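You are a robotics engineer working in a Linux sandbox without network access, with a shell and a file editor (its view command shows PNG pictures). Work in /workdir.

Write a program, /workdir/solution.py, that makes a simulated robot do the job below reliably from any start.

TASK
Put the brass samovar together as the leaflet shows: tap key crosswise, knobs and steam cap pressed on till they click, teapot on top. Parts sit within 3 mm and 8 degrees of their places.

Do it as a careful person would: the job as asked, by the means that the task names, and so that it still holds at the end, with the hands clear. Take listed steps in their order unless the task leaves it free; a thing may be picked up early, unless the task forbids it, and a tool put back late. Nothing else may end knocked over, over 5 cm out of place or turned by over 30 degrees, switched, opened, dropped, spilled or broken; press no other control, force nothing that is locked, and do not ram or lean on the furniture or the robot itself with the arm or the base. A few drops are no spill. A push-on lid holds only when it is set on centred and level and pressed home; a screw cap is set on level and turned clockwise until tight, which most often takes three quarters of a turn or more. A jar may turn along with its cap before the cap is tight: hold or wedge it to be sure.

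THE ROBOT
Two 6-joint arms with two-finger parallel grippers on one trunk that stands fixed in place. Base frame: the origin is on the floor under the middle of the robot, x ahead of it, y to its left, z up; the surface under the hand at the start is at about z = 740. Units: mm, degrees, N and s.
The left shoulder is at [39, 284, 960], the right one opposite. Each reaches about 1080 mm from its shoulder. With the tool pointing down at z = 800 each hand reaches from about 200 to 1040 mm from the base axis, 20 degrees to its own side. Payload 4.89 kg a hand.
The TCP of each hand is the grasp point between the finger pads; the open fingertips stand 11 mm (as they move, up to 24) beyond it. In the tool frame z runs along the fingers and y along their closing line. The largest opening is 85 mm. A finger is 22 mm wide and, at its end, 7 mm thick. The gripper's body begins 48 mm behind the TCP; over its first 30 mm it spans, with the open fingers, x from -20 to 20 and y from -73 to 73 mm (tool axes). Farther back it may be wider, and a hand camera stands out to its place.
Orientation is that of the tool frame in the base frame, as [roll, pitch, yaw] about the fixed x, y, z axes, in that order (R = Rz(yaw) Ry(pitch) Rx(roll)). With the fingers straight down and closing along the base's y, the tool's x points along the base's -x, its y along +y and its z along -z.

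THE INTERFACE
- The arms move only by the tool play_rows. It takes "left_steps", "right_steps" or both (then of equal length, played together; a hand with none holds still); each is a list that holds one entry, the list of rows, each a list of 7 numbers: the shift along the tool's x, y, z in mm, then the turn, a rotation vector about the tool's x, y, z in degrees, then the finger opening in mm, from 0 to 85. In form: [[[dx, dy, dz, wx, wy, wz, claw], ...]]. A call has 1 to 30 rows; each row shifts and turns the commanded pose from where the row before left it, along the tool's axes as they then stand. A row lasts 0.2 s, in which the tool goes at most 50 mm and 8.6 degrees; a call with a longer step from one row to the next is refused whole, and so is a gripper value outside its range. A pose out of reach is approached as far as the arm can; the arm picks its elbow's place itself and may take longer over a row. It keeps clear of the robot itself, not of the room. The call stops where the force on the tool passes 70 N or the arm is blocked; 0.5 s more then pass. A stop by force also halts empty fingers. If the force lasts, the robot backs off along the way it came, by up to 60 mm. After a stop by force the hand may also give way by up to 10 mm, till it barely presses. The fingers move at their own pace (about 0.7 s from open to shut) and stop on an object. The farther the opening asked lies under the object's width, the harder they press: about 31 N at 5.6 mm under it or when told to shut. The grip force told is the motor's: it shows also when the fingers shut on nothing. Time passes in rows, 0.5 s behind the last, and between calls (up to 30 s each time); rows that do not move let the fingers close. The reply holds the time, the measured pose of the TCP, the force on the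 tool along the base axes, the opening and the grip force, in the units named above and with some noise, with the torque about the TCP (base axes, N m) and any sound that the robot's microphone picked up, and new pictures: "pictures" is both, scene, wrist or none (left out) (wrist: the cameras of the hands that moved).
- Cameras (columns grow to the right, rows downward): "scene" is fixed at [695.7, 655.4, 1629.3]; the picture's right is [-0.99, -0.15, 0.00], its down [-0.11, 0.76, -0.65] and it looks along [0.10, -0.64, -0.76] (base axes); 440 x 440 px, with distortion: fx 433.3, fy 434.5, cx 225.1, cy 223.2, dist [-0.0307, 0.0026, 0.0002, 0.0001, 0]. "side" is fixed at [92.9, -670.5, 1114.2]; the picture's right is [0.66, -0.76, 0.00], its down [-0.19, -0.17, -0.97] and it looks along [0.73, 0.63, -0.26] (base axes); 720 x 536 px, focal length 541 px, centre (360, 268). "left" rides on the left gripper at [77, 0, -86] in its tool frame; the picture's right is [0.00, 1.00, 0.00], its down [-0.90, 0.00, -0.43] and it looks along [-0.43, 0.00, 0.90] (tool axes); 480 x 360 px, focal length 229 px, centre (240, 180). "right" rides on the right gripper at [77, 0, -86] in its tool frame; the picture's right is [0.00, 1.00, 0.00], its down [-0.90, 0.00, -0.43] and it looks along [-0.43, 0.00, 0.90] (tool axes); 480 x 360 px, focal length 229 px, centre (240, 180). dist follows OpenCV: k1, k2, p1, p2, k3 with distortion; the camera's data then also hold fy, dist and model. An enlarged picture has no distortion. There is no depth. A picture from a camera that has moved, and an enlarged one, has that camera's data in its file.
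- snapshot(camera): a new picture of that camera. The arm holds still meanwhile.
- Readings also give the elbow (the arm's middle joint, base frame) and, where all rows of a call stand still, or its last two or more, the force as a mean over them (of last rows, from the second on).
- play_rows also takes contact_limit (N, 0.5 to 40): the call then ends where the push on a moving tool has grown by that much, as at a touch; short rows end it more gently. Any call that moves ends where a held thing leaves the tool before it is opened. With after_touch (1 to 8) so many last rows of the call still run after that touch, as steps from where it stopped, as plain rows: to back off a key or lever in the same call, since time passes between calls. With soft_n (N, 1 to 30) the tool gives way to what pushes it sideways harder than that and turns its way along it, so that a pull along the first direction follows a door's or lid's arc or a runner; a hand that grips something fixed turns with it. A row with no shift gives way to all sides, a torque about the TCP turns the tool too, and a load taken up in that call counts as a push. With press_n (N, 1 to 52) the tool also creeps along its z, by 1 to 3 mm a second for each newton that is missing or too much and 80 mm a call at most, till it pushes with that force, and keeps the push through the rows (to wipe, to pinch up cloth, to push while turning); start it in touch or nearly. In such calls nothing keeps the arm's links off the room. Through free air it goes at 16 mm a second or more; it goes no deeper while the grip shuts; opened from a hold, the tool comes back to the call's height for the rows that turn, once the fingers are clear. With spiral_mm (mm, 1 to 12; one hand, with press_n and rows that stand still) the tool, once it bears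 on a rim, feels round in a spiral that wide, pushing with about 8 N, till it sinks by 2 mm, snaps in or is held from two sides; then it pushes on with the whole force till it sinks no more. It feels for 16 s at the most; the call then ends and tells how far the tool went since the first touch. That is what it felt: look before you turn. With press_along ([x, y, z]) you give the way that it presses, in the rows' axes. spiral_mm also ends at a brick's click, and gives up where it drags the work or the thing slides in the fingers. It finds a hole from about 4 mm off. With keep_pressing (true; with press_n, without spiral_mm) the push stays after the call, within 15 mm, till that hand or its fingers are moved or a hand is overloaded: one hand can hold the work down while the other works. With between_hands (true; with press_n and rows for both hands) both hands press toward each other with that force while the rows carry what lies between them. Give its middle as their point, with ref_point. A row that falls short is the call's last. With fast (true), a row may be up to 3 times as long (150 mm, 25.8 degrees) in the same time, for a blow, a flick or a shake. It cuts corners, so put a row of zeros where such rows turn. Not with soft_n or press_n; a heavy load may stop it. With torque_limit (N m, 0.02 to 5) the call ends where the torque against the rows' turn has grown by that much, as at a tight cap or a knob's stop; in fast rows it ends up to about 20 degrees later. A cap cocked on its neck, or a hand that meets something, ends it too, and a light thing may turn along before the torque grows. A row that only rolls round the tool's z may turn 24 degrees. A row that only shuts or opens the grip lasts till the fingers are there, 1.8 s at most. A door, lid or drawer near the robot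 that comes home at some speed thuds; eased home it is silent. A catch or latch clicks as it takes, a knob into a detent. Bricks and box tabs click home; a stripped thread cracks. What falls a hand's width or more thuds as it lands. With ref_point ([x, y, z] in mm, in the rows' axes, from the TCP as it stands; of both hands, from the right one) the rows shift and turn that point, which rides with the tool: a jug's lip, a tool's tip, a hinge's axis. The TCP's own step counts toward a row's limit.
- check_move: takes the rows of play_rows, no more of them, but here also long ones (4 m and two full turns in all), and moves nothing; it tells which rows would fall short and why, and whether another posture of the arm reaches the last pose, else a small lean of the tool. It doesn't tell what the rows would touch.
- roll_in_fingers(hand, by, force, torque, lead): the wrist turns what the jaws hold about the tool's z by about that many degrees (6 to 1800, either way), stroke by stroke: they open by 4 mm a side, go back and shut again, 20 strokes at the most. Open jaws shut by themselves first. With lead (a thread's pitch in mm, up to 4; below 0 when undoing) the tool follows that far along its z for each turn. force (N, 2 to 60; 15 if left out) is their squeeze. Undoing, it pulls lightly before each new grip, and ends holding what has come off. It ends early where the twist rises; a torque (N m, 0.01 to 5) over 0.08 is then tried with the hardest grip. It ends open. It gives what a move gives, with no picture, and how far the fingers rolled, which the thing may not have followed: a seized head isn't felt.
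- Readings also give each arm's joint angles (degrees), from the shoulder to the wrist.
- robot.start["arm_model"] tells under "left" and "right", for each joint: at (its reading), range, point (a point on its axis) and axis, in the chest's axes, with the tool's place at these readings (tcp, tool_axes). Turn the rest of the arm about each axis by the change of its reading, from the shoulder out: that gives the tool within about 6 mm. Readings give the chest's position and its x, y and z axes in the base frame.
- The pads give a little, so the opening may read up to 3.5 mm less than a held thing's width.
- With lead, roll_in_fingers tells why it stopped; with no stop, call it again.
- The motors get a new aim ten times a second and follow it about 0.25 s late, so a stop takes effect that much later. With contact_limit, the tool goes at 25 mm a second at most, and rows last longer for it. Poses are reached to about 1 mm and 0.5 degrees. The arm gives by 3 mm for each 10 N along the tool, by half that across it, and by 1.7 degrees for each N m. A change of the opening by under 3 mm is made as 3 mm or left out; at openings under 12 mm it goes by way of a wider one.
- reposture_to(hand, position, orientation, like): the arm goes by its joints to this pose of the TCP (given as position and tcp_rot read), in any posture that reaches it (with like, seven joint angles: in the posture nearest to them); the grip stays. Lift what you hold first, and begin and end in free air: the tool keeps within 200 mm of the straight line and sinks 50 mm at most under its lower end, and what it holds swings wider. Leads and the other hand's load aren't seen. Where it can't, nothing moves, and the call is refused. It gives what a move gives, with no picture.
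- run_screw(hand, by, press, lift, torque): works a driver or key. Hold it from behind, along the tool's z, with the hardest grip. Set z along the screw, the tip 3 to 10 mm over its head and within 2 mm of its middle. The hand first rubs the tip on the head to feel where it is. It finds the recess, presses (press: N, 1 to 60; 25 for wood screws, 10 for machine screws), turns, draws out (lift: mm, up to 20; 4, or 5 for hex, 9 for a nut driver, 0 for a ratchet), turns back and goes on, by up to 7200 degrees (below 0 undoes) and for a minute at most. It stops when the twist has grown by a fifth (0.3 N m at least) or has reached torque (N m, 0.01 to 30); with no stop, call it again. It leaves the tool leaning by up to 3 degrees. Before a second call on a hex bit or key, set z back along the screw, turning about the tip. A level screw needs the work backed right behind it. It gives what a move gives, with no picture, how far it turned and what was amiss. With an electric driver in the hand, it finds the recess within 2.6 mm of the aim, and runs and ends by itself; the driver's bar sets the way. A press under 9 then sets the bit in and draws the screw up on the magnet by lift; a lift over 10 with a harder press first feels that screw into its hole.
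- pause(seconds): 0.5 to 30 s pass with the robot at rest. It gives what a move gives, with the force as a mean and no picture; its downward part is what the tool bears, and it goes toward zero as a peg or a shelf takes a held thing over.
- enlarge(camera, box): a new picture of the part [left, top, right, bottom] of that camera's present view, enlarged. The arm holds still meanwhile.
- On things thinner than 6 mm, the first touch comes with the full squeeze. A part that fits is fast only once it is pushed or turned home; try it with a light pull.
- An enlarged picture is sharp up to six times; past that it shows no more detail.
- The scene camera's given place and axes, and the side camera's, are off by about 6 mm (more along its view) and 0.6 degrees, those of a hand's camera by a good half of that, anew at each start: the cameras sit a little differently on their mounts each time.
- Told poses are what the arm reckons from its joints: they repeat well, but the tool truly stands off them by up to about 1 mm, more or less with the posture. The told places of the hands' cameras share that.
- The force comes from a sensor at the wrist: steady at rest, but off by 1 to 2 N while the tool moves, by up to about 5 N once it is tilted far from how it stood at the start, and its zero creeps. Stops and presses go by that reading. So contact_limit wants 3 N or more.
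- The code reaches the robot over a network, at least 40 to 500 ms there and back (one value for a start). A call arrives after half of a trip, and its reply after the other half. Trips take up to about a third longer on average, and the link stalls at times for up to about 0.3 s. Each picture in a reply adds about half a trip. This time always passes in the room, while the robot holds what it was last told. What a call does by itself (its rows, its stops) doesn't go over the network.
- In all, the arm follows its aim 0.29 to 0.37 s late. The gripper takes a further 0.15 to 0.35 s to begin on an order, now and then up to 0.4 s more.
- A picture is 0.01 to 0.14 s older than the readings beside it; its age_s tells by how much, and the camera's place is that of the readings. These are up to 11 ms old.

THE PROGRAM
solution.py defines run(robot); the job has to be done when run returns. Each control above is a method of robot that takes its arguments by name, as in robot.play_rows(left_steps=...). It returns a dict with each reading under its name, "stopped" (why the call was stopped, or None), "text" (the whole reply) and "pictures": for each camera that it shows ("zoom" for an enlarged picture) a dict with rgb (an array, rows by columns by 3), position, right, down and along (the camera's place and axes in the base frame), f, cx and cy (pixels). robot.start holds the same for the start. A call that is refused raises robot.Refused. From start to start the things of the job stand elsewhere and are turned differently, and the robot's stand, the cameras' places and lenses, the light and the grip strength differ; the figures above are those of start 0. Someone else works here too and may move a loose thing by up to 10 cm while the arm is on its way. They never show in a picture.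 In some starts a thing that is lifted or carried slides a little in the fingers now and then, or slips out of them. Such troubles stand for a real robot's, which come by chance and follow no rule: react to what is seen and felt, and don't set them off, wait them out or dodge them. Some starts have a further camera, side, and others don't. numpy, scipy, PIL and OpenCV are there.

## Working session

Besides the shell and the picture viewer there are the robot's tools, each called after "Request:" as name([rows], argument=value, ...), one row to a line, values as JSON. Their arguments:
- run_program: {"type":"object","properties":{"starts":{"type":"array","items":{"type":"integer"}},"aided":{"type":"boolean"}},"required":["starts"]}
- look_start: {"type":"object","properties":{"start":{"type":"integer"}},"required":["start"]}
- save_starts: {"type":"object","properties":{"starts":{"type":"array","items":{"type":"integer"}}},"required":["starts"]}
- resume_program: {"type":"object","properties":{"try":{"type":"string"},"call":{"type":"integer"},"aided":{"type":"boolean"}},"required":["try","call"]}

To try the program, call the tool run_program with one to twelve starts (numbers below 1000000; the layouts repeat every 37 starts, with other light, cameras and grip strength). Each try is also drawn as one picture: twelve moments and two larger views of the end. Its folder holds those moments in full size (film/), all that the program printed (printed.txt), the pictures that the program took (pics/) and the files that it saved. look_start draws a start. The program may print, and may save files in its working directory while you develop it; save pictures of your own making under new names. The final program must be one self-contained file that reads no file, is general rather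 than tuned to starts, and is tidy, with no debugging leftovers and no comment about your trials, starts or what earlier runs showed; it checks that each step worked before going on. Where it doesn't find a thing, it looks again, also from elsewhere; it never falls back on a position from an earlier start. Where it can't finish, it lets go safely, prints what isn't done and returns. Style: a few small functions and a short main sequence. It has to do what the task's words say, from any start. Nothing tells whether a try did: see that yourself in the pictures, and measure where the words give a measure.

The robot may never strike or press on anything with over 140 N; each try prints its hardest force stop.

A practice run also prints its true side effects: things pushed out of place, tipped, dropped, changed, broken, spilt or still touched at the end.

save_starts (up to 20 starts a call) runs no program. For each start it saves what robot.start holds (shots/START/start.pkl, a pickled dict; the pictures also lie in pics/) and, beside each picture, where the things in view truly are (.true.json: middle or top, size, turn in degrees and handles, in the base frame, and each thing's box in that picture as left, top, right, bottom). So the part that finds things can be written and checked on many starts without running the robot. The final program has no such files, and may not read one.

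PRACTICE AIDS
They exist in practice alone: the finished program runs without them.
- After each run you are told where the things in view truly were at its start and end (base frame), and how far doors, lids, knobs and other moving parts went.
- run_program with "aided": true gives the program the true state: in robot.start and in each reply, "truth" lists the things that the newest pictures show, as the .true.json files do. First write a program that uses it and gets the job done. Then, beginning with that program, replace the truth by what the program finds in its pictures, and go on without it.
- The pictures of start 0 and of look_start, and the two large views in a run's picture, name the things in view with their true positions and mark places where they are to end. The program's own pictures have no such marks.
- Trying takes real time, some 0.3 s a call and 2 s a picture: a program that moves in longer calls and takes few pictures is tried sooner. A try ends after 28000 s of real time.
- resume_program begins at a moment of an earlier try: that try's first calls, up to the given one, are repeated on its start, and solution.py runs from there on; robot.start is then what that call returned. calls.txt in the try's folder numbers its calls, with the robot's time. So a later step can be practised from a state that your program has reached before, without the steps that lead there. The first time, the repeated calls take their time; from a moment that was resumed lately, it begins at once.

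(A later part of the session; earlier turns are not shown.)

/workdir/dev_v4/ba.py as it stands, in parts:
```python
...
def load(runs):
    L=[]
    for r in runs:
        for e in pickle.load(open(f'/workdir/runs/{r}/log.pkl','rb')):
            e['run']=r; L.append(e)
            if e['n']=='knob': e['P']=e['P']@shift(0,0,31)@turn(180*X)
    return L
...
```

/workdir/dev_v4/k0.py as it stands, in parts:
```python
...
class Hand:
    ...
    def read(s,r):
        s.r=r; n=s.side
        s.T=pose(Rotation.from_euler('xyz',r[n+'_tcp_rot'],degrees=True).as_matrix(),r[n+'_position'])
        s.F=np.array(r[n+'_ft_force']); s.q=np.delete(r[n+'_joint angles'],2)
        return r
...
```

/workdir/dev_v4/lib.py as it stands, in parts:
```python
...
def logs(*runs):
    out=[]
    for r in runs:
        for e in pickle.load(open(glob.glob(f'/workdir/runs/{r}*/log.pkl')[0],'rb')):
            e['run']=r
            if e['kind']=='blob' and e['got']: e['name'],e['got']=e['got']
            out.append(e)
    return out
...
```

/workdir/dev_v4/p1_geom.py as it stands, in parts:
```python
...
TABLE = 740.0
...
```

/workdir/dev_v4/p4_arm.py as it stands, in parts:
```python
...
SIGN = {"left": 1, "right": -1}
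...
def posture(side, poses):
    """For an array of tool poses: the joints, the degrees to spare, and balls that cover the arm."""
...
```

View /workdir/start0/pics/000_side.png

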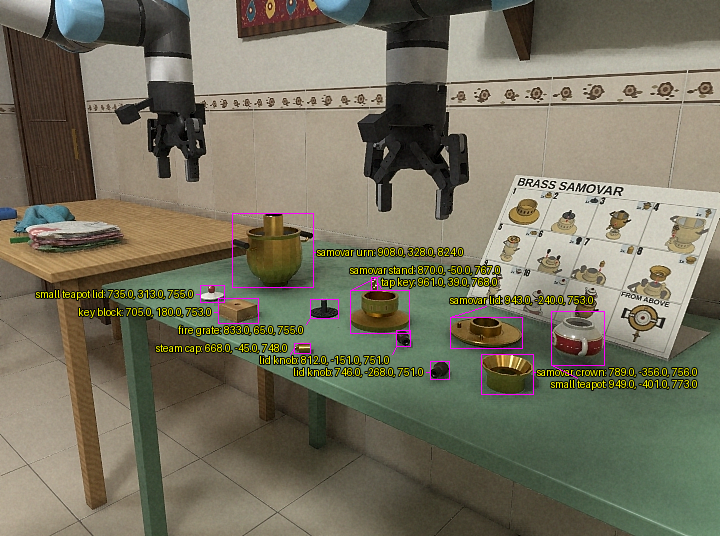

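```bash
cd /workdir/runs && sed -n '119,230p' 033_start163/dbg.txt | grep -v -E "blob .* None|  press |SCAN|DO put_back|dropped|look (table|hand)" | cut -c1-150; grep -l "PLAN pull" 033*/dbg.txt | xargs grep -H -A4 "PLAN pull" | cut -c1-170
```

```text
  445 #175     lower z 937.2 to go [ 0.1  0.1 -8.1] F [-0.6 -0.9  0.3] gap 56.1 touch 
  449 #178   look put   lid sup 0.71 0.71 0.71 d [-0.7 -0.1 -0.6] [0.4 0.1 0.1] at [ 868.6 -101.1  904.4] 
  449 #178   look put   lid sup 0.71 0.71 0.71 d [-0.  0. -0.] [0. 0. 0.] at [ 868.6 -101.1  904.4] 
  449 #178 PLAN left knob right w 21.8 ('rest', array([ 812.1, -306.7,  750.9]), 0) az56 tilt20 q6 -45 sp56 -> az-60 tilt20 q6 62 sp55 21.7s
  480 #182     lower z 770.7 to go [ 0.8 -1.6 -0.3] F [-0.4 -0.8  0.1] gap 36.3  
  490 #185     DROP left knob row 13 of 20 at [ 797.6 -267.1  774.2] rel [ -70.6 -214. ] []
  502 #192   blob [ 796.7 -160.4] ('left knob', '[ 793.2 -165.4  752.8]', 'tilt 52 yaw -89')  0.27 3s
  502 #193   blob [ 751.5 -375.3] ('left knob', '[ 752.1 -380.2  750.9]', 'tilt 90 yaw 105')  0.47 5s
  502 #193 TROUBLE in move : the left knob lies under something
  502 #193 DO pull
  502 #193 PLAN pull left knob right w 47 [ 751.9 -372.8  768.9] -> [ 770.  -305.2  771.9] az-90 tilt25 q6 -89 sp48
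  521 #195     lower z 768.5 to go [ 0.8 -0.5  0.4] F [-1.1  0.8  1. ] gap 47.2  
  527 #197     lower z 771.9 to go [ 1.4 -0.7 -0. ] F [-0.6 -0.6  0.1] gap 33.2  
  537 #202   blob [ 792.  -164.7] ('left knob', '[ 789.2 -166.1  757. ]', 'tilt 36 yaw -74')  0.27 2s
  537 #203   blob [ 766.3 -308.2] ('left knob', '[ 763.3 -308.2  750.4]', 'tilt 78 yaw 107')  0.62 1s
  537 #203 PLAN left knob right w 21.8 SEAT az-163 tilt28 q6 -14 sp44 -> az-49 tilt50 q6 72 sp24 1.1s
  554 #207     lower z 772.1 to go [-1. -0. -1.] F [-0.6  0.8 -0.9] gap 35.7  
  566 #212   look seat  lid sup 0.70 0.70 0.70 d [-0.2 -0.7  0.2] [ 0.   0.  -0.2] at [ 868.4 -101.9  905. ] 
  572 #214     lower z 950.8 to go [-1.  -1.3 -9.6] F [-0.3  0.2  3.8] gap 21.6 touch 
  583 #221 PLAN right knob right w 21.8 SEAT az-94 tilt40 q6 -49 sp37 -> az50 tilt50 q6 -39 sp38 1.9s
  602 #226     lower z 769.5 to go [-0.4  1.8 -1.1] F [-0.8  0.8  1.9] gap 35.3  
  612 #229     DROP right knob row 17 of 22 at [ 836.1 -162.1  959.9] rel [-32.6 -12.2] ['heard: thud']
  620 #234   look put   right knob sup 0.12 0.13 0.11 d [ 4.  -1.8  1.1] [-0.6 -0.7 -0. ] at [ 872.7 -151.6  916.3] FAILED
  620 #234 TROUBLE in put_back : the right knob is not where it should be
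  620 #234 TROUBLE in move : the right knob is not where it should be
  624 #237   blob [ 789.7 -171.7] ('right knob', '[ 787.5 -172.9  756.8]', 'tilt 36 yaw -74')  0.28 2s
  624 #238   blob [ 861.8 -177.9] ('right knob', '[ 866.6 -177.9  750.9]', 'tilt 90 yaw -63')  0.60 0s
  624 #238 TROUBLE in move : no hand can bring the right knob to its place
  624 #238 DO pull
  624 #238 PLAN pull right knob right w 48 [ 866.9 -192.2  765.4] -> [ 833.2 -317.7  768.4] az90 tilt55 q6 77 sp21
  659 #240     lower z 765.4 to go [-0.7  0.5  0. ] F [ 0.3 -0.5 -0.1] gap 48.1  
  667 #242     lower z 769.2 to go [ 1.3  0.7 -0.8] F [ 0.1 -0.5 -0.3] gap 33.2  
  678 #247   blob [ 840.8 -310.5] ('right knob', '[ 839.6 -308.3  750.4]', 'tilt 77 yaw -51')  0.58 1s
  678 #247 PLAN right knob right w 21.8 SEAT az38 tilt27 q6 -44 sp55 -> az50 tilt50 q6 141 sp32 0.4s
  693 #251     lower z 772.0 to go [ 0.1 -0.2  0.4] F [-0.2 -0.4  0.2] gap 35.7  
  706 #257   look seat  lid sup 0.76 0.76 0.76 d [0.4 0.4 0. ] [ 0.   0.  -0.3] at [ 868.8 -101.5  904.8] 
  713 #259     lower z 948.5 to go [ 0.7 -0.4 -9.1] F [ 1.2 -1.2  1.9] gap 22.1 touch 
  725 #267 PLAN steam cap right w 16.9 ('rest', array([ 786.6, -311.2,  748.4]), 0) az-9 tilt10 q6 15 sp58 -> az120 tilt10 q6 -124 sp49 17.3s
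  746 #270 TROUBLE in move : the steam cap is not where it should be
  751 #273   blob [ 790.5 -172. ] ('steam cap', '[ 795.2 -170.6  748.4]', 'tilt 90 yaw 80')  0.78 0s
  751 #273 PLAN steam cap right w 26 ('rest', array([ 786.6, -311.2,  748.4]), 0) az80 tilt40 q6 98 sp35 -> az30 tilt0 q6 -31 sp59 19.7s
  783 #277     lower z 770.5 to go [ 0.2 -0.4 -1.3] F [-0.1 -0.6  0. ] gap 40.3  
  794 #280     DROP steam cap row 17 of 23 at [ 802.6 -316.3  765. ] rel [-114.2 -214.8] []
  806 #287   blob [ 806.2 -327.1] ('steam cap', '[ 808.2 -323.1  748.3]', 'tilt 90 yaw 167')  0.72 1s
  806 #287 PLAN steam cap right w 16.9 ('rest', array([ 826.6, -331.2,  748.4]), 0) az-105 tilt0 q6 100 sp56 -> az30 tilt0 q6 57 sp54 21.3s
  834 #291     lower z 769.1 to go [ 0.4 -0.1 -0.4] F [-1.  -0.2 -0.5] gap 31.3  
  846 #297     lower z 769.4 to go [ 0.2  0.2 -8.8] F [-1.  -0.2 -0.3] gap 16.8 touch 
  850 #299 PLAN steam cap right w 16.9 ('rest', array([ 820. , -319.8,  740. ]), 1) az-60 tilt60 q6 -120 sp17 -> az-30 tilt30 q6 29 sp56 11.0s
  878 #304     lower z 765.4 to go [ 0.3 -0.6  0.2] F [-0.5  0.1  2. ] gap 30.9  
  897 #311     lower z 770.3 to go [ 0.4 -0.4 -7.5] F [-0.1 -0.9  1.5] gap 16.8 touch 
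  901 #313 PLAN steam cap right w 16.9 SEAT az30 tilt20 q6 -35 sp59 -> az20 tilt20 q6 -8 sp43 0.4s
  914 #317     lower z 772.4 to go [-0.1 -0.4 -0.6] F [-0.6 -1.2  0.6] gap 31.3  
  924 #322   look seat  lid sup 0.76 0.76 0.76 d [-0.1  0.2  0.2] [0.  0.  0.3] at [ 868.8 -101.3  905. ] 
  931 #324     lower z 946.4 to go [ 0.2  0.5 -9. ] F [-0.5 -1.5  1.2] gap 16.8 touch 
  943 #332 PLAN crown right w 74 SEAT az-90 tilt10 q6 82 sp62 -> az20 tilt10 q6 -8 sp39 0.4s
  957 #336     lower z 776.0 to go [ 0.9 -0.2 -0.6] F [-0.7 -0.4 -0.1] gap 85.3  
  965 #339     DROP crown row 7 of 24 at [ 790.6 -323.5  818.8] rel [ -78.9 -222.3] []
  977 #346   blob [ 792.1 -341. ] ('crown', '[ 783.  -340.8  756.2]', 'tilt 0 yaw -90')  0.74 1s
  977 #346 PLAN crown right w 74 SEAT az50 tilt10 q6 -57 sp61 -> az20 tilt10 q6 -8 sp39 0.8s
  991 #350     lower z 776.3 to go [-1.2 -0.4  0.4] F [-0.7 -0.9 -0.5] gap 85.3  
 1001 #355   look seat  urn sup 0.54 0.71 0.72 d [-0.3  2.1  0.2] [0. 0. 5.] at [869.2 -99.1 781.2] 
 1009 #357     lower z 971.5 to go [-0.8  0.8 -9.5] F [-0.9 -0.4  0.5] gap 73.3 touch 
 1013 #360   look put   crown sup 0.67 0.67 0.67 d [ 0.6 -0.2  0.7] [-0.  0. -0.] at [869.8 -99.2 935.6] 
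 1013 #360 PLAN teapot right w 78.6 SEAT az-72 tilt20 q6 -114 sp36 -> az95 tilt20 q6 92 sp27 1.3s
033_start159/dbg.txt:  322 #137 PLAN pull tap key right w 69 [718.5  72.7 763.6] -> [684.8 -52.9 766.6] az-15 tilt55 q6 -142 sp31
033_start159/dbg.txt-  344 #141     lower z 763.2 to go [-1.7  0.1  0.4] F [ 0.8  2.9 -0.8] gap 69.3  
033_start159/dbg.txt-  352 #143     lower z 766.1 to go [-1.9  0.1  0.5] F [ 1.2  2.7 -1.2] gap 55.6  
033_start159/dbg.txt-  365 #147 SCAN right [ 650.  -340.7 1109.8] missing 1
033_start159/dbg.txt-  365 #149   blob [691.7 -63.7] ('tap key', '[695.2 -56.4 747.3]', 'tilt 100 yaw -22')  0.67 1s
--
033_start163/dbg.txt:  502 #193 PLAN pull left knob right w 47 [ 751.9 -372.8  768.9] -> [ 770.  -305.2  771.9] az-90 tilt25 q6 -89 sp48
033_start163/dbg.txt-  521 #195     lower z 768.5 to go [ 0.8 -0.5  0.4] F [-1.1  0.8  1. ] gap 47.2  
033_start163/dbg.txt-  527 #197     lower z 771.9 to go [ 1.4 -0.7 -0. ] F [-0.6 -0.6  0.1] gap 33.2  
033_start163/dbg.txt-  537 #200 SCAN right [ 649.6 -340.2 1110.4] missing 1
033_start163/dbg.txt-  537 #202   blob [ 792.  -164.7] ('left knob', '[ 789.2 -166.1  757. ]', 'tilt 36 yaw -74')  0.27 2s
--
033_start163/dbg.txt:  624 #238 PLAN pull right knob right w 48 [ 866.9 -192.2  765.4] -> [ 833.2 -317.7  768.4] az90 tilt55 q6 77 sp21
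033_start163/dbg.txt-  659 #240     lower z 765.4 to go [-0.7  0.5  0. ] F [ 0.3 -0.5 -0.1] gap 48.1  
033_start163/dbg.txt-  667 #242     lower z 769.2 to go [ 1.3  0.7 -0.8] F [ 0.1 -0.5 -0.3] gap 33.2  
033_start163/dbg.txt-  678 #245 SCAN right [ 649.  -339.9 1110.8] missing 1
033_start163/dbg.txt-  678 #247   blob [ 840.8 -310.5] ('right knob', '[ 839.6 -308.3  750.4]', 'tilt 77 yaw -51')  0.58 1s
--
033_start165/dbg.txt: 1440 #540 PLAN pull teapot left w 85 [730.3 -88.4 780.3] -> [ 665.3 -201.   783.3] az45 tilt45 q6 -98 sp28
033_start165/dbg.txt- 1466 #541     move z 1120.0 to go [0.7 0.4 0. ] F [-0.1  0.  -0.2] gap 85.1  ['hardest press of base, trunk or arm so far: 70 N', 'stops so far: 1']
033_start165/dbg.txt- 1472 #542     move z 843.3 to go [-0.1  0.2  0.6] F [ 5.1 -3.6 -1.4] gap 85.1  ['hardest press of base, trunk or arm so far: 70 N', 'stops so far: 1
033_start165/dbg.txt- 1478 #543     lower z 779.5 to go [-0.  -0.1  0.8] F [ 3.9 -4.  -1.4] gap 85.1  ['hardest press of base, trunk or arm so far: 70 N', 'stops so far: 
033_start165/dbg.txt- 1480 #544     move z 779.4 to go [ 0.2 -0.5  0.9] F [ 4.  -3.7 -1.2] gap 79.5  ['hardest press of base, trunk or arm so far: 70 N', 'stops so far: 1
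--
033_start185/dbg.txt:  880 #347 PLAN pull teapot right w 85 [ 901.9 -253.6  784.6] -> [ 789.4 -318.6  787.6] az0 tilt0 q6 -58 sp41
033_start185/dbg.txt-  922 #349     lower z 784.5 to go [-0.5 -0.5  0.1] F [ 0.   0.5 -0.1] gap 84.7  
033_start185/dbg.txt-  930 #351     lower z 787.1 to go [-2.1 -0.1  0.5] F [ 0.2  0.5 -1.3] gap 74.1  
033_start185/dbg.txt-  938 #354 SCAN right [ 649.6 -339.5 1110.4] missing 1
033_start185/dbg.txt-  938 #356   blob [ 806.1 -322.9] ('teapot', '[ 788.6 -319.2  776.7]', 'tilt 60 yaw 103')  0.65 25s
--
033_start185/dbg.txt:  938 #357 PLAN pull teapot right w 85 [ 789.6 -319.3  783.6] -> [ 771.5 -251.7  786.6] az0 tilt0 q6 -93 sp59
033_start185/dbg.txt-  982 #359     lower z 783.8 to go [-0.8 -0.  -0.2] F [0.6 0.6 0.1] gap 85.1  
033_start185/dbg.txt-  988 #361     lower z 786.9 to go [-1.4  0.3 -0.3] F [ 0.2  0.3 -1.6] gap 79.4  
033_start185/dbg.txt-  997 #364 SCAN right [ 650.8 -340.  1110.1] missing 1
033_start185/dbg.txt-  997 #366   blob [ 783.5 -252.6] ('teapot', '[ 770.8 -252.6  776.9]', 'tilt 60 yaw 103')  0.63 20s
--
033_start186/dbg.txt:  508 #194 PLAN pull tap key left w 47 [703.  209.9 766.5] -> [703.   79.9 769.5] az0 tilt0 q6 7 sp57
033_start186/dbg.txt-  532 #196     lower z 766.3 to go [1.2 0.9 0.2] F [0.2 0.1 0. ] gap 47.4  
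033_start186/dbg.txt-  540 #198     lower z 769.7 to go [ 0.3  1.2 -0.2] F [ 0.3  0.2 -0.9] gap 30.7  
033_start186/dbg.txt-  548 #201 SCAN left [ 649.8  339.7 1109.6] missing 1
033_start186/dbg.txt-  548 #203   blob [692.   85.3] ('tap key', '[703.   76.4 747.4]', 'tilt 101 yaw -117')  0.68 0s
--
033_start186/dbg.txt:  824 #306 PLAN pull right knob left w 48 [774.6 -22.4 767.3] -> [741.  103.2 770.3] az-90 tilt45 q6 105 sp31
033_start186/dbg.txt-  864 #309     lower z 767.8 to go [ 0.1  0.6 -0.5] F [2.1 1.  0.9] gap 47.4  
033_start186/dbg.txt-  872 #311     lower z 770.7 to go [-0.1  1.8 -0.4] F [2.2 1.  0.7] gap 32.3  
033_start186/dbg.txt-  882 #314 SCAN left [ 649.7  339.4 1110.3] missing 1
033_start186/dbg.txt-  882 #316   blob [741.7  83.4] ('right knob', '[745.4  84.4 749.7]', 'tilt 76 yaw -54')  0.53 2s
--
033_start186/dbg.txt: 1438 #520 PLAN pull teapot lid left w 64 [808.2 186.7 770.6] -> [938.2 186.7 773.6] az0 tilt0 q6 97 sp52
033_start186/dbg.txt- 1454 #523     lower z 770.7 to go [ 0.4  0.9 -0.1] F [-0.1 -0.8  0.1] gap 64.3  
033_start186/dbg.txt- 1462 #525     SLIP at [913.2 186.2 779.5]  in row 23 (left hand): the he []
033_start186/dbg.txt- 1466 #527 TROUBLE in pull : the part slipped out of the left hand
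033_start186/dbg.txt- 1471 #528 SCAN left [ 650.3  339.8 1109.6] missing 1
```

```bash
cd /workdir/runs && awk '$1>=924 && $1<=1002' 033_start163/dbg.txt | cut -c1-150; echo; awk '$1>=1250 && $1<=1470' 033_start165/dbg.txt | cut -c1-190 | grep -v "blob.*None"; grep -l "hardest press" 0[23]*/dbg.txt; sed -n '538,543p' 033_start165/calls.txt | cut -c1-300
```

```text
  924 #321   look hand  steam cap sup 0.74 0.74 0.74 d [-1.1  0.  -0.7] [-0.3  7.4  0.5] at [ 914.1 -100.1  944.3] 
  924 #322   look seat  lid sup 0.76 0.76 0.76 d [-0.1  0.2  0.2] [0.  0.  0.3] at [ 868.8 -101.3  905. ] 
  931 #324     lower z 946.4 to go [ 0.2  0.5 -9. ] F [-0.5 -1.5  1.2] gap 16.8 touch 
  932 #325     press z 946.3 to go [ 0.   0.  -2.1] F [-0.5 -1.3  3.4] gap 16.8  
  933 #326     press z 946.3 to go [ 0.   0.  -4.3] F [-0.5 -1.4  6.4] gap 16.8  
  935 #327     press z 946.2 to go [-0.1  0.  -6.4] F [-0.5 -1.3  9.5] gap 16.8  
  936 #328     press z 946.1 to go [-0.3 -0.1 -8.5] F [-0.6 -1.3 12.6] gap 16.8  
  938 #329     press z 945.0 to go [-0.7 -0.6 -9.6] F [ 2.5  0.6 14.7] gap 16.8  ['heard: snap']
  939 #330     press z 945.0 to go [-0.3 -0.2 -1.9] F [2.8 0.2 3.6] gap 16.8  
  943 #332 PLAN crown right w 74 SEAT az-90 tilt10 q6 82 sp62 -> az20 tilt10 q6 -8 sp39 0.4s
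  949 #334   look table crown sup 0.66 0.66 0.66 d [ 0.  -0.1  0.6] [-0. -0. -0.] at [ 755.4 -419.1  740.3] 
  957 #336     lower z 776.0 to go [ 0.9 -0.2 -0.6] F [-0.7 -0.4 -0.1] gap 85.3  
  965 #339     DROP crown row 7 of 24 at [ 790.6 -323.5  818.8] rel [ -78.9 -222.3] []
  966 #340 DO put_back
  973 #343 TROUBLE in move : dropped
  977 #344 SCAN right [ 649.3 -340.9 1109. ] missing 1
  977 #346   blob [ 792.1 -341. ] ('crown', '[ 783.  -340.8  756.2]', 'tilt 0 yaw -90')  0.74 1s
  977 #346 PLAN crown right w 74 SEAT az50 tilt10 q6 -57 sp61 -> az20 tilt10 q6 -8 sp39 0.8s
  982 #348   look table crown sup 0.70 0.70 0.70 d [0.1 0.3 0.6] [ 0. -0. -0.] at [ 783.1 -340.4  740.5] 
  991 #350     lower z 776.3 to go [-1.2 -0.4  0.4] F [-0.7 -0.9 -0.5] gap 85.3  
 1001 #354   look hand  crown sup 0.66 0.66 0.66 d [ 0.2 -0.5 -0. ] [ 0.   0.1 -0.3] at [ 870.4 -102.   969.4] 
 1001 #355   look seat  urn sup 0.54 0.71 0.72 d [-0.3  2.1  0.2] [0. 0. 5.] at [869.2 -99.1 781.2] 

 1250 #489     move z 829.6 to go [ 0.2 -0.2  0.5] F [0.4 0.  0.2] gap 84.8  ['hardest press of base, trunk or arm so far: 70 N', 'stops so far: 1']
 1256 #490     lower z 776.9 to go [ 0.3 -0.3 -1.3] F [0.8 0.5 0.5] gap 84.8  ['hardest press of base, trunk or arm so far: 70 N', 'stops so far: 1']
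 1258 #491     move z 777.2 to go [ 0.3 -0.3 -1.6] F [0.7 0.6 1.9] gap 73.6  ['hardest press of base, trunk or arm so far: 70 N', 'stops so far: 1']
 1260 #492     move z 796.5 to go [-0.2  0.2 -0.9] F [ 0.4  0.8 -0.9] gap 73.6  ['hardest press of base, trunk or arm so far: 70 N', 'stops so far: 1']
 1266 #493     move z 1007.3 to go [ 1.2  0.9 -1.7] F [-0.1  0.6 -1.1] gap 73.6  ['hardest press of base, trunk or arm so far: 70 N', 'stops so far: 1']
 1266 #494   look hand  crown sup 0.65 0.65 0.65 d [ 0.1  0.2 -0.3] [ 0.1  0.4 -0. ] at [819.  -50.6 970.7] 
 1266 #495   look seat  urn sup 0.68 0.68 0.68 d [-0.9  0.4 -0. ] [-0. -0.  0.] at [819.8 -49.4 781. ] 
 1268 #496     move z 994.2 to go [-0.1  0.   0.1] F [ 0.3  0.6 -0.7] gap 73.6  ['hardest press of base, trunk or arm so far: 70 N', 'stops so far: 1']
 1273 #497     lower z 972.2 to go [ 0.1  0.6 -8.8] F [0.8 0.7 1. ] gap 73.6 touch ['hardest press of base, trunk or arm so far: 70 N', 'stops so far: 1']
 1275 #498     move z 972.2 to go [ 0.1 -0.1  0. ] F [0.4 0.5 0.7] gap 85.1  ['hardest press of base, trunk or arm so far: 70 N', 'stops so far: 1']
 1277 #499     move z 1026.6 to go [-0.2 -0.1  0.6] F [ 0.2  0.  -0.8] gap 85.1  ['hardest press of base, trunk or arm so far: 70 N', 'stops so far: 1']
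 1277 #500   look put   crown sup 0.67 0.67 0.67 d [-0.1 -0.6  0.5] [-0.   0.2 -0. ] at [819.6 -50.  935.2] 
 1277 #500 PLAN teapot right w 47.6 SEAT az14 tilt10 q6 -28 sp54 -> az20 tilt10 q6 -3 sp43 0.2s
 1282 #501     move z 874.0 to go [ 1.  -0.3  1.8] F [-0.3  0.6 -0.3] gap 62.4  ['hardest press of base, trunk or arm so far: 70 N', 'stops so far: 1']
 1282 #502   look table teapot sup 0.82 0.82 0.82 d [ 0.8 -0.1  1. ] [-0.  0.  0.] at [ 896.6 -474.2  740.2] 
 1282 #502   look table teapot sup 0.82 0.82 0.82 d [-0.1 -0.   0.2] [-0.  0. -0.] at [ 896.5 -474.2  740.4] 
 1284 #503     move z 876.8 to go [0.5 0.3 0.1] F [-0.5  0.6  0.2] gap 62.4  ['hardest press of base, trunk or arm so far: 70 N', 'stops so far: 1']
 1291 #504     lower z 823.0 to go [ 0.4 -0.1 -0.9] F [0.1 0.7 0.5] gap 62.4  ['hardest press of base, trunk or arm so far: 70 N', 'stops so far: 1']
 1292 #505     move z 823.2 to go [ 0.5 -0.1 -1.1] F [-0.5  0.6  1.9] gap 47.6  ['hardest press of base, trunk or arm so far: 70 N', 'stops so far: 1']
 1294 #506     move z 842.6 to go [-0.1  0.2 -0.5] F [-0.   0.5 -2. ] gap 47.6  ['hardest press of base, trunk or arm so far: 70 N', 'stops so far: 1']
 1301 #507     DROP teapot row 23 of 29 at [ 814.1 -126.4 1016.9] rel [ -5.5 -76.3] ['heard: thud']
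 1303 #508 DO put_back
 1305 #509     move z 1070.6 to go [-0.3 -0.4 -0.3] F [ 0.5 -0.  -0.2] gap 0.0  ['hardest press of base, trunk or arm so far: 70 N', 'stops so far: 1']
 1307 #510     move z 1070.6 to go [-0.3 -0.4 -0.3] F [ 0.5 -0.  -0.2] gap 75.6  ['hardest press of base, trunk or arm so far: 70 N', 'stops so far: 1']
 1309 #511     move z 1125.6 to go [-0.3 -0.3 -0.3] F [0.2 0.9 0.1] gap 75.6  ['hardest press of base, trunk or arm so far: 70 N', 'stops so far: 1']
 1309 #512   look put   teapot sup 0.10 0.14 0.22 d [-3.   0.6 -0.7] [ 0.   0.1 -0.1] at [816.6 -49.4 951.8] FAILED
 1309 #512 TROUBLE in put_back : the teapot is not where it should be
 1309 #512 TROUBLE in move : the teapot is not where it should be
 1314 #513     move z 1108.9 to go [-0.8  0.3  1.1] F [ 0.4  0.7 -0.1] gap 85.1  ['hardest press of base, trunk or arm so far: 70 N', 'stops so far: 1']
 1314 #513 SCAN right [ 650.8 -340.3 1108.9] missing 1
 1314 #515   blob [734.  -65.7] ('teapot', '[732.9 -84.9 776.4]', 'tilt 59 yaw -148')  0.38 15s
 1314 #517   blob [ 703.5 -100.1] ('teapot', '[732.6 -85.4 777.3]', 'tilt 59 yaw -148')  0.40 14s
 1348 #518     move z 1110.0 to go [-0.6  0.1  0. ] F [0.5 0.1 0. ] gap 85.1  ['hardest press of base, trunk or arm so far: 70 N', 'stops so far: 1']
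 1348 #518 SCAN right [ 650.6  -90.1 1110. ] missing 1
 1348 #520   blob [736.4 -87.3] ('teapot', '[733.3 -83.9 774.8]', 'tilt 59 yaw -149')  0.36 15s
 1348 #522   blob [698.9 -72.8] ('teapot', '[733.5 -84.  773.8]', 'tilt 59 yaw -149')  0.38 15s
 1384 #523     move z 1117.9 to go [-1.3  0.7  2.1] F [0.  0.8 0. ] gap 85.1  ['hardest press of base, trunk or arm so far: 70 N', 'stops so far: 1']
 1388 #524     move z 1109.9 to go [0.  0.1 0.1] F [ 1.2 -2.2  0.3] gap 85.1  ['hardest press of base, trunk or arm so far: 70 N', 'stops so far: 1']
 1388 #524 SCAN left [ 650.   339.9 1109.9] missing 1
 1392 #527     move z 1109.9 to go [-0.2  0.3  0.1] F [ 0.8 -2.3 -0.3] gap 85.1  ['hardest press of base, trunk or arm so far: 70 N', 'stops so far: 1']
 1392 #527 SCAN left [ 650.2   89.7 1109.9] missing 1
 1392 #529   blob [ 734.  -105.8] ('teapot', '[734.5 -84.9 774.2]', 'tilt 59 yaw -149')  0.42 15s
 1429 #533     move z 1119.6 to go [-0.2  0.2  0.4] F [ 0.2 -1.1 -0.2] gap 85.1  ['hardest press of base, trunk or arm so far: 70 N', 'stops so far: 1']
 1434 #534     move z 1059.3 to go [0.1 1.2 0.7] F [0.8 0.8 0.1] gap 85.1  ['hardest press of base, trunk or arm so far: 70 N', 'stops so far: 1']
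 1434 #534 SCAN right [ 859.9 -241.2 1059.3] missing 1
 1440 #537     move z 1059.6 to go [-0.5  0.9  0.4] F [ 0.6  0.3 -0.2] gap 85.1  ['hardest press of base, trunk or arm so far: 70 N', 'stops so far: 1']
 1440 #537 SCAN right [ 800.5 -330.9 1059.6] missing 1
 1440 #539   blob [726.2 -63.6] ('teapot', '[734.2 -85.1 775.5]', 'tilt 57 yaw -148')  0.45 15s
 1440 #540   look table teapot sup 0.69 0.69 0.69 0.18 0.24 0.20 0.25 0.24 0.18 0.14 0.09 0.30 0.21 0.27 0.25 0.22 0.25 0.22 0.26 0.23 0.20 0.22 0.23 0.28 0.21 0.36 0.27 0.23 0.25 0.24 0.30 
 1440 #540   look table teapot sup 0.70 0.70 0.70 0.18 0.23 0.21 0.25 0.24 0.19 0.15 0.08 0.30 0.21 0.27 0.25 0.22 0.24 0.22 0.25 0.24 0.22 0.21 0.22 0.29 0.21 0.37 0.26 0.23 0.20 0.24 0.30 
 1440 #540 TROUBLE in move : the teapot lies under something
 1440 #540 DO pull
 1440 #540 PLAN pull teapot left w 85 [730.3 -88.4 780.3] -> [ 665.3 -201.   783.3] az45 tilt45 q6 -98 sp28
 1466 #541     move z 1120.0 to go [0.7 0.4 0. ] F [-0.1  0.  -0.2] gap 85.1  ['hardest press of base, trunk or arm so far: 70 N', 'stops so far: 1']
028_start92/dbg.txt
031_start166/dbg.txt
033_start165/dbg.txt
538 1439.7 s snapshot
539 1439.8 s enlarge
540 1454.8 s enlarge
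541 1466.1 s play_rows
542 1472.5 s play_rows
543 1478.3 s play_rows
```

```bash
cd /workdir/runs && for r in 033_start165 031_start166 028_start92; do echo "== $r"; grep -m1 -B9 -A4 "hardest press" $r/dbg.txt | sed "s/\['hardest.*/[HP]/" | cut -c1-260; done; grep -c STOP 0[23]*/dbg.txt | grep -v ":0"
```

```text
== 033_start165
  940 #384 SCAN right [ 649.9 -338.9 1110.1] missing 1
  940 #386   blob [ 802.  -246.1] ('steam cap', '[ 799.6 -245.1  748.3]', 'tilt 90 yaw -49')  0.66 0s
  940 #386 PLAN steam cap right w 16.9 ('rest', array([ 811.3, -286.4,  748.4]), 0) az42 tilt0 q6 -38 sp55 -> az60 tilt0 q6 31 sp56 18.0s
  959 #388   look table steam cap sup 0.75 0.75 0.75 0.15 0.75 0.75 0.13 0.11 0.07 0.13 0.10 0.16 0.15 0.17 0.14 d [ 1.4 -0.2 -0.2] [ 0.  -0.  -1.3] at [ 810.7 -236.6  748.1] 
  967 #390     lower z 768.7 to go [-0.7  0.2 -1.8] F [ 0.4  0.3 -0.2] gap 30.8  
  975 #394   look hand  steam cap sup 0.68 0.69 0.69 d [-0.1 -0.4 -0.5] [ 1.1 -0.4  0.2] at [ 811.1 -286.4  766.7] 
  980 #396     lower z 768.1 to go [ 0.1 -0.7 -7.8] F [0.2 0.5 0.6] gap 16.8 touch 
  984 #398 PLAN steam cap right w 16.9 ('rest', array([ 800. , -279.8,  740. ]), 1) az-30 tilt60 q6 -156 sp17 -> az-30 tilt30 q6 33 sp55 14.4s
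 1004 #401   look table steam cap sup 0.71 0.71 0.71 0.14 0.15 0.24 0.11 0.16 0.13 0.16 0.12 0.25 0.13 0.15 0.71 d [-0.6  0.2 -0.2] [-0.3 -0.5  0.2] at [ 810.7 -286.1  748.2] 
 1013 #403     lower z 783.2 to go [ -1.3  -0.  -19.3] F [0.7 1.  0.4] gap 30.8 STOP stopped in row 27 (right hand): the arm was blocked (forearm on something outside); the commanded pose is now the measured one ['the right forearm leant on something, up to 70
 1014 #404     move z 783.4 to go [ 0.1  0.  -0.2] F [0.7 0.5 0.2] gap 30.8  [HP]
 1016 #405     move z 838.1 to go [0.  0.  0.1] F [ 0.4  0.8 -0.5] gap 30.8  [HP]
 1016 #405 TROUBLE in move : the fingers missed the steam cap
 1025 #407     move z 1109.9 to go [-0.3  0.1  0.1] F [0.8 0.6 0.4] gap 85.1  [HP]
== 031_start166
  660 #276     lower z 769.1 to go [-0.1  0.3 -8.6] F [0.1 0.1 0.6] gap 25.8 touch 
  663 #278 PLAN steam cap right w 16.9 ('rest', array([ 820. , -239.8,  740. ]), 1) az-30 tilt60 q6 -153 sp20 -> az-20 tilt30 q6 25 sp56 25.6s
  684 #280   look table steam cap sup 0.08 0.09 0.06 0.08 0.09 0.22 0.03 0.06 0.06 0.06 0.15 0.19 0.08 0.12 0.08 d [-2.8 -2.8  0.1] [-0.  -0.   2.2] at [ 828.5 -249.2  748.5] FAILED
  684 #280 TROUBLE in move : the steam cap is not where it should be
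  693 #282 SCAN right [ 648.5 -340.9 1108.9] missing 1
  693 #284   blob [ 816.1 -248.1] ('steam cap', '[ 815.4 -248.3  748.4]', 'tilt 90 yaw -120') 0.80 0.81 0.51 0.52 0.47 0.55 0.45 0.66 0.45 0.61 0.35 0.48 0.36 0.41
  693 #284 PLAN steam cap right w 16.9 ('rest', array([ 820. , -239.8,  740. ]), 1) az-30 tilt60 q6 -153 sp20 -> az-20 tilt30 q6 25 sp56 14.2s
  716 #287   look table steam cap sup 0.78 0.78 0.78 0.17 0.18 0.15 0.16 0.20 0.14 0.18 0.12 0.29 0.12 0.12 0.78 d [ 0.   0.1 -0.1] [-0.3 -0.4  0.5] at [ 826.7 -254.6  748.2] 
  724 #289     lower z 768.7 to go [-0.3 -0.3 -4.2] F [ 1.9  0.1 -2.8] gap 31.6  ['the right forearm leant on something, up to 30 N']
  725 #290     move z 770.2 to go [-0.4 -0.1 -5.7] F [ 1.7 -0.1 -2.9] gap 16.3  ['the right forearm leant on something, up to 46 N', 'hardest press of base, trunk or arm so far: 46 N']
  727 #291     move z 785.2 to go [-0.1  0.6 -0.7] F [ 1.2 -0.2 -3.5] gap 16.3  ['the right forearm leant on something, up to 46 N', 'hardest press of base, trunk or arm so far: 46 N']
  736 #293     move z 789.2 to go [-0.2  0.4 -0.7] F [ 0.4 -0.6 -2. ] gap 16.3  [HP]
  736 #294   look hand  steam cap sup 0.79 0.79 0.79 d [-0.8  0.1 -0. ] [-0.  -0.7 -0.3] at [ 821.2 -240.5  759.3] 
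  738 #295     move z 777.2 to go [ 0.1  0.6 -0. ] F [ 0.7 -0.6 -1.7] gap 16.3  [HP]
== 028_start92
  621 #252   look hand  steam cap sup 0.80 0.80 0.80 d [ 0.   0.1 -0.1] [ 0.   0.2 -0.3] at [ 830.9 -246.4  766.2] 
  627 #254     lower z 768.1 to go [ 0.2 -0.2 -6.8] F [ 0.5 -0.2  1.7] gap 26.0 touch 
  630 #256 PLAN steam cap right w 16.9 ('rest', array([ 820. , -239.8,  740. ]), 1) az-30 tilt60 q6 -153 sp20 -> az-20 tilt30 q6 25 sp56 15.4s
  650 #258   look table steam cap sup 0.10 0.10 0.06 0.10 0.10 0.22 0.03 0.07 0.06 0.09 0.22 0.18 0.07 0.09 0.14 d [-2.9 -2.8 -0. ] [ 0.   0.  -0.1] at [ 828.4 -249.1  748.4] FAILED
  650 #258 TROUBLE in move : the steam cap is not where it should be
  659 #260 SCAN right [ 649.8 -342.  1109.6] missing 1
  659 #262   blob [ 812.9 -247.5] ('steam cap', '[ 815.7 -248.7  748.3]', 'tilt 90 yaw -121') 0.70 0.48 0.47 0.31 0.46 0.45 0.36
  659 #262 PLAN steam cap right w 16.9 ('rest', array([ 820. , -239.8,  740. ]), 1) az-31 tilt60 q6 -153 sp20 -> az-20 tilt30 q6 25 sp56 26.6s
  682 #265   look table steam cap sup 0.74 0.73 0.73 0.16 0.15 0.23 0.16 0.18 0.14 0.20 0.11 0.30 0.13 0.17 0.73 d [-0.4  0.4 -0.8] [-0.2 -0.4  0.5] at [ 826.6 -254.8  747.5] 
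  691 #267     lower z 768.4 to go [-1.3 -1.7 -4.4] F [ 2.4 -0.9  1.5] gap 30.8  ['the right forearm leant on something, up to 37 N', 'hardest press of base, trunk or arm so far: 37 N']
  692 #268     move z 770.3 to go [-1.8 -1.8 -6.3] F [ 2.7 -1.2  1.5] gap 16.4  ['the right forearm leant on something, up to 36 N', 'hardest press of base, trunk or arm so far: 37 N']
  694 #269     move z 784.1 to go [-0.3  0.2 -0.1] F [ 2.5 -1.5  0.4] gap 16.4  ['the right forearm leant on something, up to 36 N', 'hardest press of base, trunk or arm so far: 37 N']
  703 #271     move z 789.0 to go [-0.1 -0.4 -0.3] F [ 1.6 -1.1  0.8] gap 16.4  [HP]
  703 #272   look hand  steam cap sup 0.71 0.72 0.57 d [-1.  -1.1  0.3] [ 1.9 -0.8  3.3] at [ 820.7 -241.8  758.8] 
033_start165/dbg.txt:1
```

```bash
cd /workdir/dev && grep -h "forearm leant\|leant on" ../runs/0*/dbg.txt | wc -l; grep -l "leant on" ../runs/0*/dbg.txt; grep -m1 "leant on" ../runs/033_start165/dbg.txt | cut -c100-500; cat > /tmp/v.py <<'E'
from lib import *
for r,n,ztouch in (('033_start165',401,783.2),('031_start166',287,770.2),('028_start92',265,770.3)):
    e=[e for e in logs(r) if e['n']==n][0]
    T=e['view']['tool'].copy(); T[2,3]=ztouch
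    q,sp,b=posture('right',T); print(r,T[:3,3],'q',q,'\n',b)
# all low poses of all runs
rows=[]
for d in sorted(glob.glob('/workdir/runs/0[23]*_start*/log.pkl')):
    r=d.split('/')[-2]
    if r<'026': continue
    for e in logs(r):
        if e['kind'] in('table','hand '):
            T=e['view']['tool'].copy(); T[2,3]-=55 if e['kind']=='table' else 18
            txt=None
            for side in SIGN:
                pass
            rows.append((r,e['n'],e['name'],T))
pickle.dump(rows,open('/tmp/rows.pkl','wb')); print(len(rows))
E
PYTHONPATH=.:$PYTHONPATH python3 /tmp/v.py; python3 - <<'E'
import pickle,glob
s=pickle.load(open(glob.glob('/workdir/shots/*/start.pkl')[0],'rb'))
import json
for j in s['arm_model']['right']['joints'] if 'joints' in s['arm_model']['right'] else s['arm_model']['right']: print(j)
E
```

```text
15
../runs/028_start82/dbg.txt
../runs/028_start92/dbg.txt
../runs/031_start166/dbg.txt
../runs/033_start165/dbg.txt
 27 (right hand): the arm was blocked (forearm on something outside); the commanded pose is now the measured one ['the right forearm leant on something, up to 70 N', 'hardest press of base, trunk or arm so far: 70 N', 'stops so far: 1']
033_start165 [ 785.9 -271.7  783.2] q [  12.06   58.34   97.18  207.35  125.52 -155.75] 
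 [[ 413.78 -344.44 1183.06]
 [ 445.55 -337.65 1111.71]
 [ 477.32 -330.87 1040.36]
 [ 509.1  -324.08  969.01]
 [ 540.87 -317.3   897.66]
 [ 572.64 -310.51  826.31]
 [ 559.07 -246.94  826.31]
 [ 544.66 -179.47  826.31]
 [ 605.09 -166.56  904.93]]
031_start166 [ 801.2 -239.3  770.2] q [  14.77   61.47   91.53  203.77  127.77 -153.2 ] 
 [[ 421.04 -324.82 1163.01]
 [ 455.46 -315.75 1093.16]
 [ 489.88 -306.67 1023.3 ]
 [ 524.3  -297.6   953.45]
 [ 558.72 -288.53  883.59]
 [ 593.13 -279.45  813.74]
 [ 576.57 -216.6   813.74]
 [ 558.98 -149.88  813.74]
 [ 620.14 -133.76  891.2 ]]
028_start92 [ 801.4 -239.8  770.3] q [  14.91   61.56   91.2   203.19  128.51 -152.77] 
 [[ 421.13 -323.81 1162.38]
 [ 455.8  -314.58 1092.68]
 [ 490.48 -305.34 1022.97]
 [ 525.15 -296.1   953.27]
 [ 559.83 -286.87  883.56]
 [ 594.5  -277.63  813.85]
 [ 577.77 -214.82  813.85]
 [ 560.01 -148.15  813.85]
 [ 621.58 -131.75  890.93]]
2733
at
range
point
axis
slides
tcp
tool_axes
```

```bash
cd /workdir/dev && grep -B3 -m1 "leant on" ../runs/028_start82/dbg.txt | cut -c1-220; cat > /tmp/v.py <<'E'
from lib import *
import re
rows=pickle.load(open('/tmp/rows.pkl','rb')); plans={}
out=[]
for r,n,name,T in rows:
    if r not in plans: plans[r]=[(int(m[1]),m[2]) for m in re.finditer(r'#(\d+) PLAN (?!pull).*? (left|right) w',open(f'/workdir/runs/{r}/dbg.txt').read())]
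    p=[s for k,s in plans[r] if k<n]
    if not p: continue
    q,sp,b=posture(p[-1],T); h=b[:,2]-TABLE; k=h.argmin()
    if h[k]<110: out.append((h[k],r,n,name,k,b[k].round()))
out.sort(key=lambda o:o[0])
print(len(out),len(rows))
for o in out[:45]: print('%.0f'%o[0],*o[1:])
print(np.histogram([o[0] for o in out],range(50,115,5)))
E
PYTHONPATH=.:$PYTHONPATH python3 /tmp/v.py
```

```text
  932 #296   blob [777.5 -82.8] ('steam cap', '[775.9 -84.8 748.4]', 'tilt 90 yaw -107') 0.83 0.44 0.39 0.57 0.23 0.59 0.32
  932 #296 PLAN steam cap right w 16.9 ('rest', array([ 800. , -179.8,  740. ]), 1) az-17 tilt60 q6 -155 sp18 -> az-20 tilt30 q6 30 sp56 26.4s
  963 #300   look table steam cap sup 0.71 0.71 0.70 0.70 0.13 0.17 0.12 0.18 0.12 0.16 0.13 0.06 0.13 0.15 0.66 d [-1.5  1.3 -0.3] [-0.1 -0.2 -0.1] at [786.9 -87.1 748.2] 
  972 #302     lower z 767.7 to go [-0.8 -0.  -2.4] F [1.4 0.3 1.3] gap 30.8  ['the right forearm leant on something, up to 14 N']
56 2733
67 033_start165 412 steam cap 5 [ 572. -309.  807.]
68 033_start164 262 steam cap 5 [468.   8. 808.]
68 028_start82 300 steam cap 5 [ 564. -165.  808.]
68 031_start166 287 steam cap 5 [ 593. -279.  808.]
68 033_start165 401 steam cap 5 [ 573. -311.  808.]
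68 028_start83 265 steam cap 5 [ 537. -235.  808.]
68 028_start92 265 steam cap 5 [ 595. -278.  808.]
68 030_start153 231 steam cap 5 [ 548. -330.  808.]
69 028_start92 258 steam cap 5 [ 598. -274.  809.]
69 028_start87 277 steam cap 5 [ 537. -293.  809.]
69 027_start78 232 steam cap 5 [432.  89. 809.]
69 033_start186 366 steam cap 6 [ 489. -188.  809.]
69 028_start92 361 steam cap 5 [ 598. -272.  809.]
69 027_start76 210 steam cap 5 [ 441. -541.  809.]
69 031_start166 280 steam cap 5 [ 598. -272.  809.]
70 031_start161 320 steam cap 5 [ 538. -292.  810.]
70 029_start90 255 steam cap 5 [467.   7. 810.]
70 033_start159 295 steam cap 5 [ 345. -584.  810.]
71 030_start149 222 steam cap 5 [ 526. -256.  811.]
71 033_start186 359 steam cap 5 [ 507. -254.  811.]
72 030_start152 156 steam cap 5 [431.  89. 812.]
73 026_start48 177 steam cap 5 [ 349. -585.  813.]
74 029_start88 270 steam cap 5 [ 551. -218.  814.]
75 028_start85 223 steam cap 5 [ 345. -584.  815.]
77 033_start185 270 steam cap 5 [522. 394. 817.]
77 033_start164 308 steam cap 5 [ 512. -179.  817.]
77 029_start90 229 right knob 6 [ 539. -116.  817.]
78 031_start160 286 steam cap 5 [ 605. -442.  818.]
78 028_start86 239 steam cap 5 [ 600. -436.  818.]
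78 026_start49 144 steam cap 6 [ 608. -378.  818.]
79 033_start165 427 steam cap 5 [600. -84. 819.]
81 030_start155 203 steam cap 5 [466. 181. 821.]
82 027_start81 257 steam cap 5 [466. 182. 822.]
82 033_start159 322 steam cap 5 [ 571. -506.  822.]
83 031_start161 265 right knob 5 [480. 155. 823.]
83 027_start74 641 crown 5 [ 711. -453.  823.]
83 029_start90 376 teapot 5 [521.  93. 823.]
83 029_start90 376 teapot 5 [521.  93. 823.]
85 028_start85 335 teapot 5 [ 553. -463.  825.]
86 031_start160 473 teapot 5 [ 450. -444.  826.]
90 033_start165 361 steam cap 5 [ 469. -290.  830.]
91 033_start186 427 crown 5 [ 663. -549.  831.]
96 033_start167 317 steam cap 5 [ 715. -551.  836.]
103 033_start163 302 steam cap 5 [ 652. -275.  843.]
104 028_start87 323 steam cap 5 [ 647. -565.  844.]
(array([ 0,  0,  0, 17,  7,  7,  8,  2,  1,  1,  2, 11]), array([ 50,  55,  60,  65,  70,  75,  80,  85,  90,  95, 100, 105, 110]))
```

```bash
cd /workdir/dev && cat > /tmp/v.py <<'E'
from lib import *
ed=[]
for d in sorted(glob.glob('/workdir/runs/0[23]*_start*/log.pkl')):
    r=d.split('/')[-2]
    if r<'028': continue
    for e in logs(r):
        if e['kind']=='chart' and e.get('inland') is not None:
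            I=e['inland']; rows=I[(I>0).sum(1)>60]; first=480+5*(rows>0).argmax(1); ed.append((int(np.percentile(first,10)),int(np.median(first))))
print(sorted(set(ed)))
E
PYTHONPATH=.:$PYTHONPATH python3 /tmp/v.py; cat real.py mc.py | head -90
```

```text
[(570, 575), (575, 575), (575, 580), (580, 580), (595, 615), (595, 620), (599, 620), (600, 615), (600, 620)]
from mc import *
import re
for run,name in [('029_start111','lid'),('029_start113','lid'),('029_start114','lid'),('028_start82','left knob@161'),('028_start82','left knob'),('028_start82','right knob@211'),('028_start82','right knob'),('028_start83','teapot@358'),('028_start83','teapot@367'),('028_start87','crown@371'),('028_start87','crown'),('027_start75','teapot'),('027_start77','teapot'),('026_start37','teapot'),('027_start76','tap key'),('027_start78','tap key'),('026_start46','tap key'),('027_start77','steam cap'),('027_start81','steam cap'),('027_start79','left knob'),('027_start75','right knob'),('027_start76','right knob'),('027_start79','right knob'),('027_start78','crown')][int(sys.argv[1]):int(sys.argv[2]):2]:
    name,_,at=name.partition('@')
    txt=open(f'/workdir/runs/{run}/dbg.txt').read(); m=re.search(r'#(\d+) GAVEUP '+name,txt); n=int(at) if at else 300 if run=='027_start78' and name=='crown' else int(m[1]) if m else 1e9
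    room,P=room_of(run,n); part=P[name]
    for p in room.parts[2:room.parts.index(part)]:
        if not p.on_table(p.pose) or 'knob' in p.name and p is not part: p.pose=p.place
    log=[]; t=time.time(); m=part.middle(part.pose); print(run,name,(m-room.parts[0].pose[:3,3]).round(),round(angle_between(part.pose[:3,2],Z)),solve(room,part,log),' '.join(log),'%.0fs'%(time.time()-t),flush=True)
"""Monte Carlo: drop a part somewhere along its way and see whether the planner recovers."""
from state import *
import lib
RUNS=['026_start%d'%s for s in (37,38,39,40,4,45,46,47,48,49,50,51)]+['022_start%d'%s for s in (5,6,7,15)]
BASE={}
def fresh(run):
    if run not in BASE:
        n=[e['n'] for e in logs(run) if e['kind']=='chart'][0]; r,_=room_of(run,n); BASE[run]=(r.leaflet,r.spots,r.inland,[p.pose for p in r.parts])
    room=Room(); room.leaflet,room.spots,room.inland,poses=BASE[run]
    for p,q in zip(room.parts,poses): p.pose=q
    return room
def case(name,seed):
    rng=np.random.default_rng(seed); room=fresh(RUNS[seed%len(RUNS)]); k=[p.name for p in room.parts].index(name); part=room.parts[k]
    if room.missing(): return None
    for p in room.parts[2:k]: p.pose=p.place; p.mounted=True
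    a,b=part.middle(part.pose),part.place[:3,3]; part.pose=None; tree=cKDTree(room.cloud(fine=True))
    atts=[(0,0)]*(not part.lies)+list(part.lies)*3+[f for f in part.falls if f[0] not in (55,60,99)]; att=atts[rng.integers(len(atts))]
    for _ in range(200):
        xy=(a+rng.uniform(.1,.9)*(b-a))[:2]+rng.normal(size=2)*45
        pose=shift(*xy)@turn(rng.uniform(0,360)*Z)@part.resting(*att,360)[0]
        c=apply(pose,part.skin)
        if room.danger(np.array([[*xy,0]]))[0]<.75 and tree.query(c)[0].min()>2 and norm(xy-room.parts[0].pose[:2,3])>60: break
    else: return None
    part.pose=pose; return room,part,att
def solve(room,part,log):
    for leg in range(8):
        toppled=part.name=='urn' and part.pose[2,2]<.9; seat=None if toppled else part.place
        try: side,g,w,goal=lib.plan(room,part,seat)
        except NoWay:
            try: side,w,a,b=plan_pull(room,part)
            except Trouble: log.append('NOPULL'); return False
            u=(b-a)[:3,3]; part.pose=shift(*u[:2])@part.pose; log.append('pull%.0f@%.0f(az%.0f/%.0f)'%(norm(u),np.degrees(np.arctan2(u[1],u[0])),np.degrees(np.arctan2(a[1,2],a[0,2])),angle_between(a[:3,2],-Z)))
            continue
        log.append('%s%.0f>%s'%(side[0],w,'seat' if goal is seat else '%.0f'%angle_between(goal[:3,2],Z))); part.pose=goal
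        if goal is seat: return True
    return False
if __name__=='__main__':
    lo,hi=int(sys.argv[1]),int(sys.argv[2])
    for name in sys.argv[3:]:
        n=ok=0; T=0; L=0
        for seed in range(lo,hi):
            c=case(name,seed)
            if c is None: continue
            room,part,att=c; log=[]; t=time.time(); m=part.middle(part.pose); z=part.pose[:3,2]; r=solve(room,part,log); n+=1; ok+=r; T=max(T,time.time()-t); L+=len(log)
            if not r or len(log)>3: print('  ',name,seed,'OK' if r else 'FAIL',att,'at',m[:2].round(),'rel',(m-room.parts[0].pose[:3,3])[:2].round(),'az %.0f'%np.degrees(np.arctan2(z[1],z[0])),' '.join(log),'%.0fs'%(time.time()-t),flush=True)
        print(name,ok,'of',n,'legs %.1f'%(L/n),'max %.0fs'%T,flush=True)
```

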